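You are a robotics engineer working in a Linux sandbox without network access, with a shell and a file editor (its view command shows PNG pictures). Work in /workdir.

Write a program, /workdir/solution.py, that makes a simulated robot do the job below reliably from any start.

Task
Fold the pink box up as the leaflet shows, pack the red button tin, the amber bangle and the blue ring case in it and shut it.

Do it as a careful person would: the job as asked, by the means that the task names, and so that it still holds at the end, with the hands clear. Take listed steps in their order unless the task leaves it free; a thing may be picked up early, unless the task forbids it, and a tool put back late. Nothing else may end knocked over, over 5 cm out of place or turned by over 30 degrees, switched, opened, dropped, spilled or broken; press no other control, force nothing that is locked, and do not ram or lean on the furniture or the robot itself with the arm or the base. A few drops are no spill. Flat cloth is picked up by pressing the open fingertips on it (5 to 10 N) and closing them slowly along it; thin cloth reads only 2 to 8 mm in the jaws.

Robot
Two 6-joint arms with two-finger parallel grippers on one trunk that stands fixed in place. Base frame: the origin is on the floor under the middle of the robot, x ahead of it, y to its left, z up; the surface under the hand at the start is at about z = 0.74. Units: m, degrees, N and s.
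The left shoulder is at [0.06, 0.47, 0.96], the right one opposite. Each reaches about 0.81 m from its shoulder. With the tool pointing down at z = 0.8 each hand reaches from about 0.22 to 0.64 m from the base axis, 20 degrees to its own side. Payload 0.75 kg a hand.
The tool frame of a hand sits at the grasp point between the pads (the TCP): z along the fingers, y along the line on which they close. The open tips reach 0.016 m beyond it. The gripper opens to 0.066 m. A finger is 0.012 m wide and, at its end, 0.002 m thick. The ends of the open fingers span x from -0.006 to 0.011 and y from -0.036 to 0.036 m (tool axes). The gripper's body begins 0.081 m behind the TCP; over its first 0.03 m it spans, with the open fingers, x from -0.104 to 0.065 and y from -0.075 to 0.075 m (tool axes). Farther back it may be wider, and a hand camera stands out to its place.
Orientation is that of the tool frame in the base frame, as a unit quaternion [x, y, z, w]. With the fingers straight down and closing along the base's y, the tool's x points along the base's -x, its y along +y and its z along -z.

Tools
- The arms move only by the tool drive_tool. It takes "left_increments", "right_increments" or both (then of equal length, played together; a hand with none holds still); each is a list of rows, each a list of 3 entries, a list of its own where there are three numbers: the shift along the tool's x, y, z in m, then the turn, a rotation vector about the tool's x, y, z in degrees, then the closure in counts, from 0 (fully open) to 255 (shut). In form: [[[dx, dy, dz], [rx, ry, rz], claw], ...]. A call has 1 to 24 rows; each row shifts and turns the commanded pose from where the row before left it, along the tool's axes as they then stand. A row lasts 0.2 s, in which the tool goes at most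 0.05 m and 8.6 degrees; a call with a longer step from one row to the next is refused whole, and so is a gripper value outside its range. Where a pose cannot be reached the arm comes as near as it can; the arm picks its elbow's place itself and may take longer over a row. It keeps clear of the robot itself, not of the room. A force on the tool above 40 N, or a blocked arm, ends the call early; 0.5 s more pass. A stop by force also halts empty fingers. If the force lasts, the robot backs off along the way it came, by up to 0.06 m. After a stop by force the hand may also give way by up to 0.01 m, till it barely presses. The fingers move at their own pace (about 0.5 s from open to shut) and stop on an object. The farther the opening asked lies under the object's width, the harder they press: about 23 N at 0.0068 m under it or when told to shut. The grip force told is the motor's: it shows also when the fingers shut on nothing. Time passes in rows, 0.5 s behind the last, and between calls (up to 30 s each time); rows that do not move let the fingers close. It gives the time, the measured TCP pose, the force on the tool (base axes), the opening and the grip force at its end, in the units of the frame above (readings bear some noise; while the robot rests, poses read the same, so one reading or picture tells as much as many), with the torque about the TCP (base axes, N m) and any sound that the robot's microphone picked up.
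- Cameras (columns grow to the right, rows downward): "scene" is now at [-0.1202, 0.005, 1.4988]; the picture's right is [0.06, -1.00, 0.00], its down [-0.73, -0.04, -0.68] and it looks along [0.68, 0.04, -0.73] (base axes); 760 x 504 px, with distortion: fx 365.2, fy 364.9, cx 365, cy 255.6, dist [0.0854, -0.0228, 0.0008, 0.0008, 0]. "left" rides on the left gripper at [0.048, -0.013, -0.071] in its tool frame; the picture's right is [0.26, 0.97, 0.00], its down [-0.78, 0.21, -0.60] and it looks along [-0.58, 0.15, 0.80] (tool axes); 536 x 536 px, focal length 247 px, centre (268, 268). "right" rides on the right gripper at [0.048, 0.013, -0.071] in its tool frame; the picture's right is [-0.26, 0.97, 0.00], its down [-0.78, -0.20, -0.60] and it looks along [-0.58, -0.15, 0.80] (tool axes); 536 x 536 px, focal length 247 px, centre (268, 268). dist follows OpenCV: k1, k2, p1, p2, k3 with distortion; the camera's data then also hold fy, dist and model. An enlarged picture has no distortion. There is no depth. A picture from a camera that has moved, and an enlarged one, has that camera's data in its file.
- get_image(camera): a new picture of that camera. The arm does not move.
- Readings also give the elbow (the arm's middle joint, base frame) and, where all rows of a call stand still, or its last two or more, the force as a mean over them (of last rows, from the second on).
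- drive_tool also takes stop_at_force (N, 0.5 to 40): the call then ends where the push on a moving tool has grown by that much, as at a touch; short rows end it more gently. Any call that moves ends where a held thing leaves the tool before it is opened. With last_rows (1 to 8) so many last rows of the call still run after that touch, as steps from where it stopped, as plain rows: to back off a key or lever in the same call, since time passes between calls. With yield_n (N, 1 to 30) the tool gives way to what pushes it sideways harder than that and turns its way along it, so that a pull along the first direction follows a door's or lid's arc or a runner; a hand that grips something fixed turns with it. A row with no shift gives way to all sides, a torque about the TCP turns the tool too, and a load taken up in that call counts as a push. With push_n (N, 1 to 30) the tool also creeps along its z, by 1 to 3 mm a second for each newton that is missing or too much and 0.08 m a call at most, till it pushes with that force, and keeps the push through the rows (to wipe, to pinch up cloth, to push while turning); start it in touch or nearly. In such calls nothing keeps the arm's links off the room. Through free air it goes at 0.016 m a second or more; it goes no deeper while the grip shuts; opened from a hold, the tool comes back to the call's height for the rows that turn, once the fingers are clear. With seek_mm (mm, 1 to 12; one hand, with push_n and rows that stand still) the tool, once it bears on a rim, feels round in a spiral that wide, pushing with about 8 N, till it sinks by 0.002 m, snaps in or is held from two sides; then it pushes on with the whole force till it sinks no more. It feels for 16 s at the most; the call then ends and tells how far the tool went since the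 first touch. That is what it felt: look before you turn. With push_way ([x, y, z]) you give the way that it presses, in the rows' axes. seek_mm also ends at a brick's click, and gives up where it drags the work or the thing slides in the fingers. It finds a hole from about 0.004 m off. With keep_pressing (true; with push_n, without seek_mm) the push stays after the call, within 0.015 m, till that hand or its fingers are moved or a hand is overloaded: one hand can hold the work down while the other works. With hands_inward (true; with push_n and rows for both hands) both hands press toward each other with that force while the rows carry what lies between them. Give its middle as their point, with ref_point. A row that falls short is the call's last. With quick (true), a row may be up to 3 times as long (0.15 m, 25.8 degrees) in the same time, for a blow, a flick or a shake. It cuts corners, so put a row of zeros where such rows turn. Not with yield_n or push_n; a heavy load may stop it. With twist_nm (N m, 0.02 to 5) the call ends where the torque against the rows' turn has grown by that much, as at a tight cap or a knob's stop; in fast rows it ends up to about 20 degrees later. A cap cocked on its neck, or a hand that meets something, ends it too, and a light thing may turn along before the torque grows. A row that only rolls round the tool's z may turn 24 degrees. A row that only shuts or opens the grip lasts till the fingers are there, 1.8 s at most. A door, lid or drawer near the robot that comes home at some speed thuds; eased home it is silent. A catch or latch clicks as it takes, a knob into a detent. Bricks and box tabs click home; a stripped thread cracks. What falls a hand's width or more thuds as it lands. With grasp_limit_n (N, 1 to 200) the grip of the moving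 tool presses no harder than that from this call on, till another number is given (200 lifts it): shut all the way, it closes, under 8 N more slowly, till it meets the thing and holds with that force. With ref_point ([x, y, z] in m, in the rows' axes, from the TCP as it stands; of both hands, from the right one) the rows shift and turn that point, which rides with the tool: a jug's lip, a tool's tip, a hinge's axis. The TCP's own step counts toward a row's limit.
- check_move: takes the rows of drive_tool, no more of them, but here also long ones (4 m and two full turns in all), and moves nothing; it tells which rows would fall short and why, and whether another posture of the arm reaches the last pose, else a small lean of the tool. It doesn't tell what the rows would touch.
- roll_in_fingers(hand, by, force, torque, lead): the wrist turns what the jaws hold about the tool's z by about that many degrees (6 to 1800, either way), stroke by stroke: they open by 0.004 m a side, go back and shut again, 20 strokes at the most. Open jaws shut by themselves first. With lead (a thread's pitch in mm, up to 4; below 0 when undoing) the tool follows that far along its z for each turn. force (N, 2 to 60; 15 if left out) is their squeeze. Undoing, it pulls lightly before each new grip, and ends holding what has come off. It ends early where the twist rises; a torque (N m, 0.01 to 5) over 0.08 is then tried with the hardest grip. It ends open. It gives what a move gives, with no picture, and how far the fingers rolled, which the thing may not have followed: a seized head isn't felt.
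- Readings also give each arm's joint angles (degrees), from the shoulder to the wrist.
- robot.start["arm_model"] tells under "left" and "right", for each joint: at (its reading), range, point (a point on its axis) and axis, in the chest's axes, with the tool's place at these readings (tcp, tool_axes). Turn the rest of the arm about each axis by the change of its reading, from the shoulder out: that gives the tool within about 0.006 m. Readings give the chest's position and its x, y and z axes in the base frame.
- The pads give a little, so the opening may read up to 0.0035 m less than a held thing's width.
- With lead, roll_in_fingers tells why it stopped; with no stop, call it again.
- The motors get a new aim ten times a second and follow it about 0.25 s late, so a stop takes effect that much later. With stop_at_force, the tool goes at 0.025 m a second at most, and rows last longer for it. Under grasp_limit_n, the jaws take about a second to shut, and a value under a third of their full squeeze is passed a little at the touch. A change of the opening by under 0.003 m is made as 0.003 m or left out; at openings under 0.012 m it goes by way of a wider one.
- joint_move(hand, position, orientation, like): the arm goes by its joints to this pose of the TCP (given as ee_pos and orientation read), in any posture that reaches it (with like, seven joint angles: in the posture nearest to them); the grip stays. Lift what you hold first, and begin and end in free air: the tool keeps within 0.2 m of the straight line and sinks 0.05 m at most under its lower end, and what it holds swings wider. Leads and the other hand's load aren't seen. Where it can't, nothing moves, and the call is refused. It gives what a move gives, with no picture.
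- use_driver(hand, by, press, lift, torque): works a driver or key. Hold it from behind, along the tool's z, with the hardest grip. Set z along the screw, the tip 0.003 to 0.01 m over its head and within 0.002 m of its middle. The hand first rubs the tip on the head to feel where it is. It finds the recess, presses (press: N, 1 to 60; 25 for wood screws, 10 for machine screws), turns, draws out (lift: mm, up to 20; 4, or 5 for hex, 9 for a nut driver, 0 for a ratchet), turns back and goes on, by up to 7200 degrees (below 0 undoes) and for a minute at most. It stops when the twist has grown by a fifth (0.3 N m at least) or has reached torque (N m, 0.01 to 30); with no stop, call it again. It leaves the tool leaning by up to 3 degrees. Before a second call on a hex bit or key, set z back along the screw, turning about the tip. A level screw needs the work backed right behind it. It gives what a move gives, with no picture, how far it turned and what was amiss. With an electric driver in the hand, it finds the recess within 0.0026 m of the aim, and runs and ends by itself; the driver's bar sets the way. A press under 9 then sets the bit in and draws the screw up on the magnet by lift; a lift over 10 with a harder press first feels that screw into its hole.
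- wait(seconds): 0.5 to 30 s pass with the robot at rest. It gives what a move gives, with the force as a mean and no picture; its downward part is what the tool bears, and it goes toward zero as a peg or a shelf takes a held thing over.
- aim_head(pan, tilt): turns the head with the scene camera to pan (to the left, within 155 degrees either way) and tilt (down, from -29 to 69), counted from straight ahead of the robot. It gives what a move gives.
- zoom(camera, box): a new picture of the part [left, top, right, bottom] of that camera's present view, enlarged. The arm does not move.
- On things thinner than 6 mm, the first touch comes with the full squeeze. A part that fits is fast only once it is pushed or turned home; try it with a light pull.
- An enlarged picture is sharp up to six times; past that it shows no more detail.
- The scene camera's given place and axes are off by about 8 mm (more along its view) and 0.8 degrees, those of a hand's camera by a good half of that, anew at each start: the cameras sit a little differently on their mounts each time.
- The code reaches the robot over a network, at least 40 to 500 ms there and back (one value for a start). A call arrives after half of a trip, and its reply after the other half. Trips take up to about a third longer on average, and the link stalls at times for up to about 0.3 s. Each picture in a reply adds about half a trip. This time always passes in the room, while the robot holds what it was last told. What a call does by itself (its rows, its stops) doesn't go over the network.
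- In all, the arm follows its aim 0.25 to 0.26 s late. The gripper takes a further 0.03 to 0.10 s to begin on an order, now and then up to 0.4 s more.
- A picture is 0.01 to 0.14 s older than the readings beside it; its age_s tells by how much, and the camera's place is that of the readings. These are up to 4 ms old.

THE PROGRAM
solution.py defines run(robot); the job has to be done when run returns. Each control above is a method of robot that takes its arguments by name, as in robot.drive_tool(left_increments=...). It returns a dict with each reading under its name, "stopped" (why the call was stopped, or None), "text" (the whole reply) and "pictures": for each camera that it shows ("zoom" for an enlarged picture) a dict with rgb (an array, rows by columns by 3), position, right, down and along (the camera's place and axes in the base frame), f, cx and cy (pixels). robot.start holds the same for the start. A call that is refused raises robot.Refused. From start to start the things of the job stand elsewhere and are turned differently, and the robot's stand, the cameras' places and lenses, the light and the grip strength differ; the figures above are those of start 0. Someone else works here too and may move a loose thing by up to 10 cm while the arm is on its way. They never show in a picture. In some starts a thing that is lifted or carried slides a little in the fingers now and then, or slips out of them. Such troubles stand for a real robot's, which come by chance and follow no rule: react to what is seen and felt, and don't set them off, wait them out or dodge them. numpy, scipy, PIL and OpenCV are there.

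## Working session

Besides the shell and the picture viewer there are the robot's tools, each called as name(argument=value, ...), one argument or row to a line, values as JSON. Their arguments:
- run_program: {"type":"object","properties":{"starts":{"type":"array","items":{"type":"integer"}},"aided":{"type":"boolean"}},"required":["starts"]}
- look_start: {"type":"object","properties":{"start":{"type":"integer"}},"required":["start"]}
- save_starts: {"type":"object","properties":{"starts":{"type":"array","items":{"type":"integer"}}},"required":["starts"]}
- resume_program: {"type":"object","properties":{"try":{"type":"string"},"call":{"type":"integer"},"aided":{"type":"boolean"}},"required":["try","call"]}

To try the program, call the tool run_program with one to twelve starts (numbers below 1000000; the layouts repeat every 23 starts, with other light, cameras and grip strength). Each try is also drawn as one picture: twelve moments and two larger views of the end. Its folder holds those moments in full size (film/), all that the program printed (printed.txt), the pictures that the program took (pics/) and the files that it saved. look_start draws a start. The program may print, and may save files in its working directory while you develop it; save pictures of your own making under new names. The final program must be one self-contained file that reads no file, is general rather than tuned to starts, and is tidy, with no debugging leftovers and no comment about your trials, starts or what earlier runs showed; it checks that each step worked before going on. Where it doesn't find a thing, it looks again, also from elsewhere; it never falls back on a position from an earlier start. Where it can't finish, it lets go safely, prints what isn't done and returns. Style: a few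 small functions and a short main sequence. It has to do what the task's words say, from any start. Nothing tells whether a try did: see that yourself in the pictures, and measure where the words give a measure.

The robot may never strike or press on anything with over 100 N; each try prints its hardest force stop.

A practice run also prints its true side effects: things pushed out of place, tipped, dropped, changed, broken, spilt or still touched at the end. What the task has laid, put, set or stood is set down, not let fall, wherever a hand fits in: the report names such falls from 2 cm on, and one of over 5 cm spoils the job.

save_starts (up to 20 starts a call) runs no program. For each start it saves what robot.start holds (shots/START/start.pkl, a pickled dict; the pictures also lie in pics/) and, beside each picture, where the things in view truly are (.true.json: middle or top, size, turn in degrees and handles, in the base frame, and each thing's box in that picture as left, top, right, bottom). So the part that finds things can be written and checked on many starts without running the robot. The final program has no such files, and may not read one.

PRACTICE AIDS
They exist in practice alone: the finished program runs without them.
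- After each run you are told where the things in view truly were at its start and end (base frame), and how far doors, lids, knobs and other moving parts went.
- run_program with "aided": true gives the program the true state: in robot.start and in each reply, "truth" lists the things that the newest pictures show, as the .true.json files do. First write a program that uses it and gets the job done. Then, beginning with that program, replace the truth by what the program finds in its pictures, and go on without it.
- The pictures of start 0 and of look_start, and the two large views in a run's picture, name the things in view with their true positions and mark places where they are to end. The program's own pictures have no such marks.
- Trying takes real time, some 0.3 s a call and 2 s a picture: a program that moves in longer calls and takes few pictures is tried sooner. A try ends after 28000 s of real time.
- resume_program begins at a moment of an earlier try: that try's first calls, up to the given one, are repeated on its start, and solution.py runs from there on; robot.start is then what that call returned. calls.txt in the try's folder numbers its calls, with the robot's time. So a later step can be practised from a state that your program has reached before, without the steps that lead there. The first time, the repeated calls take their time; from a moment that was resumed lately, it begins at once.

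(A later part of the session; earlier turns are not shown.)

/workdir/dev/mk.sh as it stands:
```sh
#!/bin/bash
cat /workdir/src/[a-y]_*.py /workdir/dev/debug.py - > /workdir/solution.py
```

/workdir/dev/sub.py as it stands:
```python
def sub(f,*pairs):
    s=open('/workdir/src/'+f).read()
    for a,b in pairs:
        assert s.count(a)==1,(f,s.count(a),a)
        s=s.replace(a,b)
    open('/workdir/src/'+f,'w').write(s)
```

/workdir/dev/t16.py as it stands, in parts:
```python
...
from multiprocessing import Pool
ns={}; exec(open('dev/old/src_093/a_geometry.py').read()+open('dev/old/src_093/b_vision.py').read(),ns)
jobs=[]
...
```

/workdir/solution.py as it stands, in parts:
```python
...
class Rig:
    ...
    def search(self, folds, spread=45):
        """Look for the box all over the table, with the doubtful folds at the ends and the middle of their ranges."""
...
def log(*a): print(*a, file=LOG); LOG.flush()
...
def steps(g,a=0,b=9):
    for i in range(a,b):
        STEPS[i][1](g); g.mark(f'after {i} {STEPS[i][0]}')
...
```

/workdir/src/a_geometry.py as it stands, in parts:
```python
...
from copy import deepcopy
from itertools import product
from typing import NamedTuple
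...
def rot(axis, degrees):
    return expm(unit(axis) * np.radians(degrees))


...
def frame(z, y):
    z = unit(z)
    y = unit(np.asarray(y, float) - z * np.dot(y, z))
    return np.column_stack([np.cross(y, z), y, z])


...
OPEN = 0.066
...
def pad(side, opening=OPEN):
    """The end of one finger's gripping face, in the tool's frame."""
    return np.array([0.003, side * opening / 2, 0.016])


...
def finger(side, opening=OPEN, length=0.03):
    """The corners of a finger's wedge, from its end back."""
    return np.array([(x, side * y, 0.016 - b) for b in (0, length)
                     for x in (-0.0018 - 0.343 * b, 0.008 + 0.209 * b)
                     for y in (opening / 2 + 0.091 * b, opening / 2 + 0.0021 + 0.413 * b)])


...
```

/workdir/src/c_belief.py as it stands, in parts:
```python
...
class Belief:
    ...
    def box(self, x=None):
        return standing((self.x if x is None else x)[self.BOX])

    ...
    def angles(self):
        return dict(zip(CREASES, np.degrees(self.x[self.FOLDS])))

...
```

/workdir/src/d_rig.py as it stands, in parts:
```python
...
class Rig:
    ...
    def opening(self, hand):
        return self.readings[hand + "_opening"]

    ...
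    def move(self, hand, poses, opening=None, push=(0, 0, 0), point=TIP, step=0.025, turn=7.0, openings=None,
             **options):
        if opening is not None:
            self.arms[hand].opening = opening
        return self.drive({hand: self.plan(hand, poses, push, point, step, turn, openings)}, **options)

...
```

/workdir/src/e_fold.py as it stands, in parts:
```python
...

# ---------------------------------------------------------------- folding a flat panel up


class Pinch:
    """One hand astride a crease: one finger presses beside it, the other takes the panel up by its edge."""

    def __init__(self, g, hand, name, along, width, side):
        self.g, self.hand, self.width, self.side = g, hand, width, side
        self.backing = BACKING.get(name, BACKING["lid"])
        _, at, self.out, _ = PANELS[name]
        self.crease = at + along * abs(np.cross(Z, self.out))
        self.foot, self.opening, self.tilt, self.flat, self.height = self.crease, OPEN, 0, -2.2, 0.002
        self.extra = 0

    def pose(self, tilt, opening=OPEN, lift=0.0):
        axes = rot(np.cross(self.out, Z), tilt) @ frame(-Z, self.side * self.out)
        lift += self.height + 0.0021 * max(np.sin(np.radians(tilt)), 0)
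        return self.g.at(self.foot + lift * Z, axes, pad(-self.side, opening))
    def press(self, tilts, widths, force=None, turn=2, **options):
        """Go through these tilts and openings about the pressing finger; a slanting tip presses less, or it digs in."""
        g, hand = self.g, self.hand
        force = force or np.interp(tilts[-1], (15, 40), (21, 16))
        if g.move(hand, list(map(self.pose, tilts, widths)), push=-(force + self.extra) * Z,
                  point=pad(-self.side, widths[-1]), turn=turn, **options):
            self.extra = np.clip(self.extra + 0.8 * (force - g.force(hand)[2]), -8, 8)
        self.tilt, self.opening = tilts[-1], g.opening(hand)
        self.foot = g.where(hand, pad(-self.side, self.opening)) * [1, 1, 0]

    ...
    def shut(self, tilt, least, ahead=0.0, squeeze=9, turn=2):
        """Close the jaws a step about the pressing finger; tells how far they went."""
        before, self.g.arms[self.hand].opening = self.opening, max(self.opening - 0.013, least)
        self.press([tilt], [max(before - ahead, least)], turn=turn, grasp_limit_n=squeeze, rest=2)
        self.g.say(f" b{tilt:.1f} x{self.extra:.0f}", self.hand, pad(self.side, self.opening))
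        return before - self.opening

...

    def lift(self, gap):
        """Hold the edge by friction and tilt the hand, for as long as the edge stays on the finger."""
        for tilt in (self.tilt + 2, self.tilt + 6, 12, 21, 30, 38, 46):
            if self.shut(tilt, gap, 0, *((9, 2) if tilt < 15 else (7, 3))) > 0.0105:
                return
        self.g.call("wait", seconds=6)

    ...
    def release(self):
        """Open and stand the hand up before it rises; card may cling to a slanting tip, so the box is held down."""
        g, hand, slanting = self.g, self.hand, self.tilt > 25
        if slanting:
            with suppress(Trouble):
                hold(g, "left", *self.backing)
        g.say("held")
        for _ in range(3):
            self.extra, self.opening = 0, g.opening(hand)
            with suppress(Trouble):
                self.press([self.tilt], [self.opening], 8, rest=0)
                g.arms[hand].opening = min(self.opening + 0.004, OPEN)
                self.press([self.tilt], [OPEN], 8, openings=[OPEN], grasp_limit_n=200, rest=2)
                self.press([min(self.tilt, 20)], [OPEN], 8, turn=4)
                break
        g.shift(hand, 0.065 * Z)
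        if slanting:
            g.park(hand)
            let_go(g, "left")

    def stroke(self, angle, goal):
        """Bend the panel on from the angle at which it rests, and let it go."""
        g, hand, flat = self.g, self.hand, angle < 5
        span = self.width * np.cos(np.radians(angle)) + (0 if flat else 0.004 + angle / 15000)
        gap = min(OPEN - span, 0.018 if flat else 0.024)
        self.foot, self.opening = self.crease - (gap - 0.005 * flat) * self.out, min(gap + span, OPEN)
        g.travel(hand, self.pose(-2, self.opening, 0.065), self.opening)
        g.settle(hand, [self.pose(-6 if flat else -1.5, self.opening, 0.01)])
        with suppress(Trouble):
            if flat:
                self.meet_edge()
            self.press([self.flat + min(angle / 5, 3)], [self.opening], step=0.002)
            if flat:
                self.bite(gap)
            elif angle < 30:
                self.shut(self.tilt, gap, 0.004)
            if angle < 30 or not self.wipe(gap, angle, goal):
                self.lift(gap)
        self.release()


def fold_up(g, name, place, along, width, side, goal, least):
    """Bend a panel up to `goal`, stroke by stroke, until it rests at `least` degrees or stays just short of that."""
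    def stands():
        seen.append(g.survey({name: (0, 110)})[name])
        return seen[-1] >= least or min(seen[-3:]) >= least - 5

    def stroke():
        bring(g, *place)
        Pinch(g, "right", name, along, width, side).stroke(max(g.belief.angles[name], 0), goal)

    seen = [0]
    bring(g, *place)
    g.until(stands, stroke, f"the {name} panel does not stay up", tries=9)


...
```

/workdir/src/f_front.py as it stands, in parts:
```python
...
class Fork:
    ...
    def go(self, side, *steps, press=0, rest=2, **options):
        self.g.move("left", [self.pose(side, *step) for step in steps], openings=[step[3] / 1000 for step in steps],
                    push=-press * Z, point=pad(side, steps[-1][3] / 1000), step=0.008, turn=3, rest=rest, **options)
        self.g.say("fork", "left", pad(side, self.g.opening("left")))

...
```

resume_program(
  try="104_start16",
  call=542,
  aided=true,
)

```text
start 16: the program ran to its end; ended at 1540 s after 66 calls; force stops 0; side effects: none; picture: runs/111_start16/film.png
truly, at the start (base frame, m): pink box middle [0.357, -0.002, 0.741], turned -144.0 degrees; red button tin middle [0.497, 0.362, 0.749], turned 167.0 degrees; pink box inside top [0.358, -0.003, 0.742], turned -144.0 degrees; amber bangle middle [0.545, 0.172, 0.749], turned 48.0 degrees; blue ring case middle [0.279, 0.245, 0.752], turned -180.0 degrees; small folded orange t-shirt middle [0.39, 0.535, 0.771], turned -89.0 degrees; small folded blue t-shirt middle [0.393, 0.539, 0.75], turned -91.0 degrees; pink box right side middle [0.266, -0.068, 0.741], turned to -0.0 degrees (shut 90.0, open 0.0); pink box right front ear middle [0.206, 0.015, 0.741], turned to -0.0 degrees (shut 90.0, open 0.0); pink box right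 back ear middle [0.326, -0.15, 0.741], turned to 0.0 degrees (shut 90.0, open 0.0); pink box front wall middle [0.297, 0.081, 0.741], turned to -0.0 degrees (shut 90.0, open 0.0); pink box back wall middle [0.417, -0.084, 0.741], turned to -0.0 degrees (shut 90.0, open 0.0); pink box wall top middle [0.28, 0.105, 0.741], turned to -0.0 degrees (shut 90.0, open 0.0); pink box inner wall middle [0.263, 0.128, 0.741], turned to -0.0 degrees (shut 90.0, open 0.0); pink box left front ear middle [0.388, 0.147, 0.741], turned to -0.0 degrees (shut 90.0, open 0.0); pink box left side middle [0.448, 0.065, 0.741], turned to -0.0 degrees (shut 90.0, open 0.0)
truly, at the end (base frame, m): pink box middle [0.345, -0.001, 0.741], turned 177.0 degrees; red button tin middle [0.497, 0.362, 0.749], turned 167.0 degrees; pink box inside top [0.345, -0.003, 0.743], turned 177.0 degrees; amber bangle middle [0.545, 0.172, 0.749], turned 48.0 degrees; blue ring case middle [0.279, 0.245, 0.752], turned -180.0 degrees; pink box lid flap middle [0.327, -0.293, 0.745], turned to 9.3 degrees (shut 90.0, open 0.0); small folded orange t-shirt middle [0.39, 0.535, 0.771], turned -89.0 degrees; small folded blue t-shirt middle [0.393, 0.539, 0.75], turned -91.0 degrees; pink box right lid wing middle [0.25, -0.199, 0.761], turned to 89.8 degrees (shut 90.0, open 0.0); pink box lid middle [0.333, -0.2, 0.741], turned to 0.1 degrees (shut 90.0, open 0.0); pink box wall top middle [0.349, 0.072, 0.794], turned to 85.4 degrees (shut 90.0, open 0.0); pink box right front ear middle [0.292, 0.075, 0.768], turned to 89.6 degrees (shut 90.0, open 0.0); pink box front wall middle [0.349, 0.075, 0.768], turned to 89.5 degrees (shut 90.0, open 0.0); pink box left lid wing middle [0.434, -0.21, 0.745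], turned to 11.6 degrees (shut 90.0, open 0.0); pink box inner wall middle [0.349, 0.068, 0.768], turned to 93.7 degrees (shut 90.0, open 0.0); pink box right side middle [0.258, 0.004, 0.768], turned to 89.4 degrees (shut 90.0, open 0.0)
truly, parts that move: pink box right side turns from 90 (shut) to 0 (open) degrees: -0 at the start, -0 to 89.4 on the way, 89.4 at the end; pink box right front ear turns from 90 (shut) to 0 (open) degrees: -0 at the start, -0 to 90.1 on the way, 89.6 at the end; pink box right back ear turns from 90 (shut) to 0 (open) degrees: 0 at the start, 0 to 85.2 on the way, 85.2 at the end; pink box front wall turns from 90 (shut) to 0 (open) degrees: -0 at the start, -0 to 90.5 on the way, 89.5 at the end; pink box back wall turns from 90 (shut) to 0 (open) degrees: -0 at the start, -0.2 to -0 on the way, -0.2 at the end; pink box wall top turns from 90 (shut) to 0 (open) degrees: -0 at the start, -0 to 85.4 on the way, 85.4 at the end; pink box inner wall turns from 90 (shut) to 0 (open) degrees: -0 at the start, -0 to 96.5 on the way, 93.7 at the end; pink box left front ear turns from 90 (shut) to 0 (open) degrees: -0 at the start, -0 to -0 on the way, -0 at the end
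```

```bash
cd /workdir && grep -v felt $(ls -d runs/* | tail -1)/log.txt | cut -c1-110
```

```text
792 measured 454 0.96 0.000 <nW 92/90> at[348  -9   0] top=83 inner=96 nW=90 box[-1  1  1]-1 
803  b-1.9 x-1 r [ 116.3 -217.6   -1.9] F[-3. -0. 22.] op61/11  box[-5  2  1]-3 
805  b-1.9 x-2 r [ 116.3 -217.5   -2.2] F[-2. -1. 23.] op61/10  box[-5  2  1]-3 
806  b0.1 x0 r [ 116.  -217.6    0.1] F[ 5.  2. 18.] op61/10 fW=3.8 box[-5  2  1]-3 
807  b4.1 x2 r [ 115.5 -217.4    4.5] F[ 8.  2. 18.] op61/9 fW=9 box[-5  2  1]-3 
808  b12.0 x2 r [ 113.4 -217.5   12.3] F[ 8.  4. 20.] op60/10 fW=20 box[-5  2  1]-3 
809  b21.0 x3 r [ 109.1 -217.8   21.6] F[ 8.  3. 20.] op59/10 fW=32 box[-5  2  1]-3 
810  b30.0 x3 r [  95.3 -218.3   23.5] F[ 5. -0. 17.] op47/0 fW=12 box[-4  2  1]-3 
813 hold    l [-1.2 72.2 54.3] F[-2.  3. 16.] op0/22  box[-4  2  1]-3 
813 held     box[-4  2  1]-3 
822 measured 380 0.95 0.000 <fW 13/12> at[345  -9  -3]  box[-1  1  1]-0 
RES far wing {'S': (11, 11), 'push': 3} tilt 20 rest 11.6
834  b-2.5 x2 r [  -3.9 -308.3   -2. ] F[ 4.  5. 22.] op61/11  box[0 8 1]-0 
836  b-2.5 x4 r [  -5.3 -308.    -1.5] F[ 2.  2. 10.] op51/9  box[0 8 1]-0 
837  b-0.5 x6 r [  -5.2 -307.7    0.1] F[ 1. -1. 18.] op49/11  box[0 8 1]-0 
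838  b3.5 x6 r [  -5.1 -307.6    3.3] F[ 2. -2. 22.] op49/10 flap=6.3 box[0 8 1]-0 
839  b12.0 x4 r [  -5.1 -306.    10.1] F[ 0. -5. 23.] op49/10 flap=16 box[0 8 1]-0 
840  b21.0 x-3 r [  -5.1 -303.1   17.5] F[-4. -9. 29.] op48/10 flap=25 box[0 8 1]-0 
841  b30.0 x1 r [  -5.4 -291.2   19.1] F[-0. -5. 13.] op38/0 flap=9 box[0 8 1]-0 
844 hold    l [-1.4 72.  51.7] F[-1. -1. 12.] op0/21  box[0 8 2]-0 
844 held     box[0 8 2]-0 
853 measured 369 0.95 0.000 <flap 12/9> at[346  -2  -3] top=85 inner=94 box[-1  1  1]0 
RES flap {'S': (11, 11), 'push': 3} tilt 20 rest 9.3
== mark end call 853 t 1539.8
```

```bash
cd /workdir && cp -r src dev/old/src_104 && cat > /tmp/e.py <<'E'
exec(open('dev/sub.py').read())
sub('e_fold.py',
('''# ---------------------------------------------------------------- folding a flat panel up

''','''# ---------------------------------------------------------------- folding a flat panel up

# Ways to take a flat panel by its edge, tried in turn: the squeeze, the push toward the crease and the hand's roll.
BITES = ((11, 3, 0), (11, 5, -4), (9, 0, 0), (11, 5, 4), (13, 3, 0), (8, 5, 0))

'''),
('''        self.extra = 0

    def pose(self, tilt, opening=OPEN, lift=0.0):
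        axes = rot(np.cross(self.out, Z), tilt) @ frame(-Z, self.side * self.out)
''','''        self.extra = self.inward = self.roll = 0

    def pose(self, tilt, opening=OPEN, lift=0.0):
        axes = rot(np.cross(self.out, Z), tilt) @ rot(self.out, self.roll) @ frame(-Z, self.side * self.out)
'''),
('''        if g.move(hand, list(map(self.pose, tilts, widths)), push=-(force + self.extra) * Z,
                  point=pad(-self.side, widths[-1]), turn=turn, **options):
''','''        push = g.belief.box()[1] @ (-(force + self.extra) * Z - self.inward * self.out)
        if g.move(hand, list(map(self.pose, tilts, widths)), push=push, point=pad(-self.side, widths[-1]), turn=turn,
                  **options):
'''),
('''    def lift(self, gap):
        """Hold the edge by friction and tilt the hand, for as long as the edge stays on the finger."""
        for tilt in (self.tilt + 2, self.tilt + 6, 12, 21, 30, 38, 46):
            if self.shut(tilt, gap, 0, *((9, 2) if tilt < 15 else (7, 3))) > 0.0105:
                return
''','''    def lift(self, gap, squeeze, inward):
        """Hold the edge by friction and tilt the hand, for as long as the edge stays on the finger."""
        for tilt in (self.tilt + 2, self.tilt + 6, 12, 21, 30, 38, 46):
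            firm = tilt < (25 if inward else 15)
            self.inward = inward * firm
            if self.shut(tilt, gap, 0, *((squeeze, 2) if firm else (7, 3))) > 0.0105:
                return
'''),
('''            self.extra, self.opening = 0, g.opening(hand)
''','''            self.extra, self.inward, self.opening = 0, 0, g.opening(hand)
'''),
('''    def stroke(self, angle, goal):
        """Bend the panel on from the angle at which it rests, and let it go."""
        g, hand, flat = self.g, self.hand, angle < 5
''','''    def stroke(self, angle, goal, bite):
        """Bend the panel on from the angle at which it rests, and let it go."""
        g, hand, flat = self.g, self.hand, angle < 5
        squeeze, inward, self.roll = bite if flat else (9, 0, 0)
'''),
('''                self.lift(gap)
''','''                self.lift(gap, squeeze, inward)
'''),
('''.stroke(max(g.belief.angles[name], 0), goal)

    seen = [0]
''','''.stroke(max(g.belief.angles[name], 0), goal, next(bites))

    seen, bites = [0], cycle(BITES)
'''),
('''does not stay up", tries=9)''','''does not stay up", tries=15)'''),
)
sub('a_geometry.py',('from itertools import product','from itertools import cycle, product'))
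E
python3 /tmp/e.py; grep -n "Pinch\|\.stroke(\|fold_up" src/*.py | cut -c1-140; cat src/f_front.py
```

```text
src/e_fold.py:113:class Pinch:
src/e_fold.py:245:def fold_up(g, name, place, along, width, side, goal, least):
src/e_fold.py:253:        Pinch(g, "right", name, along, width, side).stroke(max(g.belief.angles[name], 0), goal, next(bites))
src/e_fold.py:261:    fold_up(g, "far", (0.34, -0.15), -0.02, 0.052, -1, 154, 84)
src/e_fold.py:262:    fold_up(g, "near", (0.4, -0.15), -0.02, 0.052, 1, 154, 84)
src/e_fold.py:267:    fold_up(g, "near wing", (0.402, -0.01), -0.214, 0.0443, 1, 160, 88)
src/e_fold.py:268:    fold_up(g, "far wing", (0.35, -0.01), -0.214, 0.0443, -1, 160, 87)
src/e_fold.py:269:    fold_up(g, "flap", (0.35, -0.01), 0, 0.0443, -1, 108, 45)


# ---------------------------------------------------------------- the front wall


class Fork:
    """The left hand astride the front wall, closing along the box's length.

    A step is the place of one fingertip (y, z), the hand's lean out over the front and its opening, in mm and degrees.
    """

    def __init__(self, g, across=0):
        self.g, self.across = g, across

    def pose(self, side, y, z, lean, opening):
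        return self.g.at(mm(self.across, y, z), rot(X, -lean) @ frame(-Z, Y), pad(side, opening / 1000))

    def come(self, side, *steps):
        self.g.travel("left", self.pose(side, *steps[0]), steps[0][3] / 1000, height=0.13)
        self.g.settle("left", [self.pose(side, *step) for step in steps[1:]], within=0.0015)

    def go(self, side, *steps, press=0, rest=2, **options):
        self.g.move("left", [self.pose(side, *step) for step in steps], openings=[step[3] / 1000 for step in steps],
                    push=-press * Z, point=pad(side, steps[-1][3] / 1000), step=0.008, turn=3, rest=rest, **options)
        self.g.say("fork", "left", pad(side, self.g.opening("left")))

    def lift(self, *angles):
        """Carry the front's free edge on the outer finger, from one angle of the wall to another."""
        steps = []
        for angle in np.linspace(*angles, 9):
            lean = np.clip(88 - angle, 4, 40)
            a, b = np.radians([angle, lean + 5])
            steps.append((76 + 108 * np.cos(a) - 18 * np.sin(b), max(108 * np.sin(a) - 18 * np.cos(b), 2), lean, 40))
        self.go(1, *steps)


def start_front(g):
    """Tip the box by its far wall to get a finger under the front, and bend that up so it stays off the table."""
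    carry(g, "far", np.array([0.32, -0.115, 0]))
    held, fork = g.arms["right"].pose, Fork(g, 55)
    g.move("right", [(held[0] + 0.024 * Z, held[1])], step=0.006, rest=2)
    g.say("tipped", "right")
    fork.come(1, (215, 25, 40, 40), (200, 4, 40, 40))
    fork.go(1, (174, 3, 40, 40))
    g.move("right", [held], push=-7 * Z, step=0.006)
    fork.lift(6, 42)
    g.call("wait", seconds=5)
    fork.lift(42, 14)
    fork.go(1, (205, 14, 40, 40), (215, 60, 40, 40))
    g.move("right", [held], rest=0)
    leave_edge(g, "right", 0.034)


def crease_top(g):
    """Stand the front up, then press it flat with the inner finger while the outer one folds its top up."""
    fork = Fork(g)
    fork.come(1, (215, 40, 40, 40), (200, 6, 40, 40))
    fork.lift(10, 86)
    g.call("wait", seconds=5)
    fork.go(-1, (68, 80, 2, 44), (96, 55, 0, 44))
    fork.go(-1, (101, 32, 0, 42), (110, 20, 0, 40))
    fork.go(-1, (115, 10, 0, 36), (116, 2, 0, 34), press=8)
    fork.go(-1, (116, 2, 0, 20), press=12)
    fork.go(-1, (116, 2, -16, 13), press=12, grasp_limit_n=14)
    g.call("wait", seconds=8)
    fork.go(-1, (116, 2, -4, 50), press=6, grasp_limit_n=200)
    fork.go(-1, (108, 25, 0, 56), (100, 60, 0, 66), (100, 100, 0, 66))


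def roll_front(g):
    """The inner finger brings the front up by its bent top and rolls the inner wall down; the outer one backs it."""
    fork = Fork(g)
    fork.come(-1, (180, 75, 46, 42), (152, 40, 46, 42))
    fork.go(-1, (140, 38, 46, 42), (126, 48, 46, 42), (112, 57, 46, 42), (95, 64, 46, 42))
    fork.go(-1, (76, 67, 46, 42))
    fork.go(-1, (60, 66, 46, 42))
    fork.go(1, (78, 34, 46, 42))
    fork.go(1, (77, 30, 40, 42), press=2)
    fork.go(1, (77, 28, 34, 42), press=4)
    fork.go(1, (77, 26, 28, 40), press=5, grasp_limit_n=20)
    fork.go(1, (77, 24, 22, 36), press=5)
    fork.go(1, (77, 22, 12, 26), press=4)
    fork.go(1, (77, 22, 2, 16), press=4)
    for _ in range(5):
        fork.go(1, (77, 17, 4, 0), rest=3, grasp_limit_n=200)
        if g.opening("left") < 0.0105:
            break
        g.call("wait", seconds=5)
        fork.go(1, (78, 17, 4, 24))
        fork.go(1, (77, 11, 4, 24))
        fork.go(1, (77, 11, 8, 0), rest=3)
    for lean, press in ((3, 6), (0, 12), (-2, 18), (-4, 24), (-4, 28), (-5, 32), (-6, 36)):
        if g.clicks >= 2 or g.opening("left") > 0.018 or g.force("left")[2] > 33:
            break
        fork.go(1, (77, 19, lean, 0), press=press, rest=3, grasp_limit_n=200)
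    g.move("left", [g.tool("left")])
    leave_edge(g, "left", 0.03)


def fold_front(g):
    """Fold the front wall up and roll its inner half over the ears until both tabs click."""
    def backed(action):
        hold(g, "right", mm(0, -46, 2), aim(35, 90, 90), 15)
        action(g)
        let_go(g, "right")

    def locked():
        if g.clicks >= 2:
            for name, angle in (("front", 89.5), ("top", 82), ("inner", 97.5), ("far", 90), ("near", 90)):
                g.belief.expect(name, angle, 0.5)
            return g.survey({ear: (80, 100) for ear in CREASES if ear.endswith("back ear")})
        g.survey(folds)

    folds = {"front": (0, 90), "top": (0, 90), "inner": (0, 90)}
    g.until(lambda: g.survey({"front": (0, 60)})["front"] > 7, lambda: start_front(g), "the front does not come up")
    g.mark("started")
    g.until(lambda: g.survey({"front": (0, 90), "top": (0, 90)})["top"] > 30, lambda: backed(crease_top),
            "the front's top does not bend")
    g.mark("creased")
    g.until(locked, lambda: backed(roll_front), "the front's tabs do not click home")
```

```bash
cd /workdir && dev/mk.sh <<'E'
def main(g): steps(g)
E
python3 -c "import ast;ast.parse(open('/workdir/solution.py').read())"
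cat > dev/strokes.py <<'E'
import re,glob,sys
res={}
for f in sorted(sum([glob.glob(a+'/log.txt') for a in sys.argv[1:]],[])):
    seq={}
    for l in open(f):
        m=re.search(r'measured [^<]*<(far|near|nW|fW|flap) -?\d+/(-?\d+)> at',l)
        if m: seq.setdefault(m[1],[]).append(int(m[2]))
    print(f[5:-8].replace('_start','/'),' | '.join(k+' '+' '.join(map(str,v[1:])) for k,v in seq.items()))
E
python3 dev/strokes.py 'runs/103_*'
```

```text
103/54 far 6 30 84 87 | near 25 43 78 81 81 82 | nW 30 90 | fW 0 3 32 94 | flap 24 52
103/55 far 25 55 86 | near 20 38 77 88 | nW 9 37 91 | fW 14 42 95 | flap 27 56
103/56 far 8 34 86 | near 24 42 81 82 84 | nW 7 24 57 90 | fW 7 39 94 | flap 30 45
103/57 far 10 32 82 87 | near 24 42 81 81 85 | nW 27 49 91 | fW 11 38 94 | flap 20 43 56
103/69 far 15 38 75 86 | near 23 40 81 88 | nW 6 33 90 | fW 13 43 94 | flap 21 40 56
103/70 far 8 34 87 | near 24 40 82 88 | nW 28 51 92 | fW 6 27 48 94 | flap 29 60
103/74 far 8 34 77 86 | near 0 24 41 81 81 82 | nW 0 8 31 88 | fW 9 42 94 | flap 24 46
103/76 far 22 45 85 | near 14 32 81 85 | nW 27 62 91 | fW 6 38 89 | flap 25 48
```

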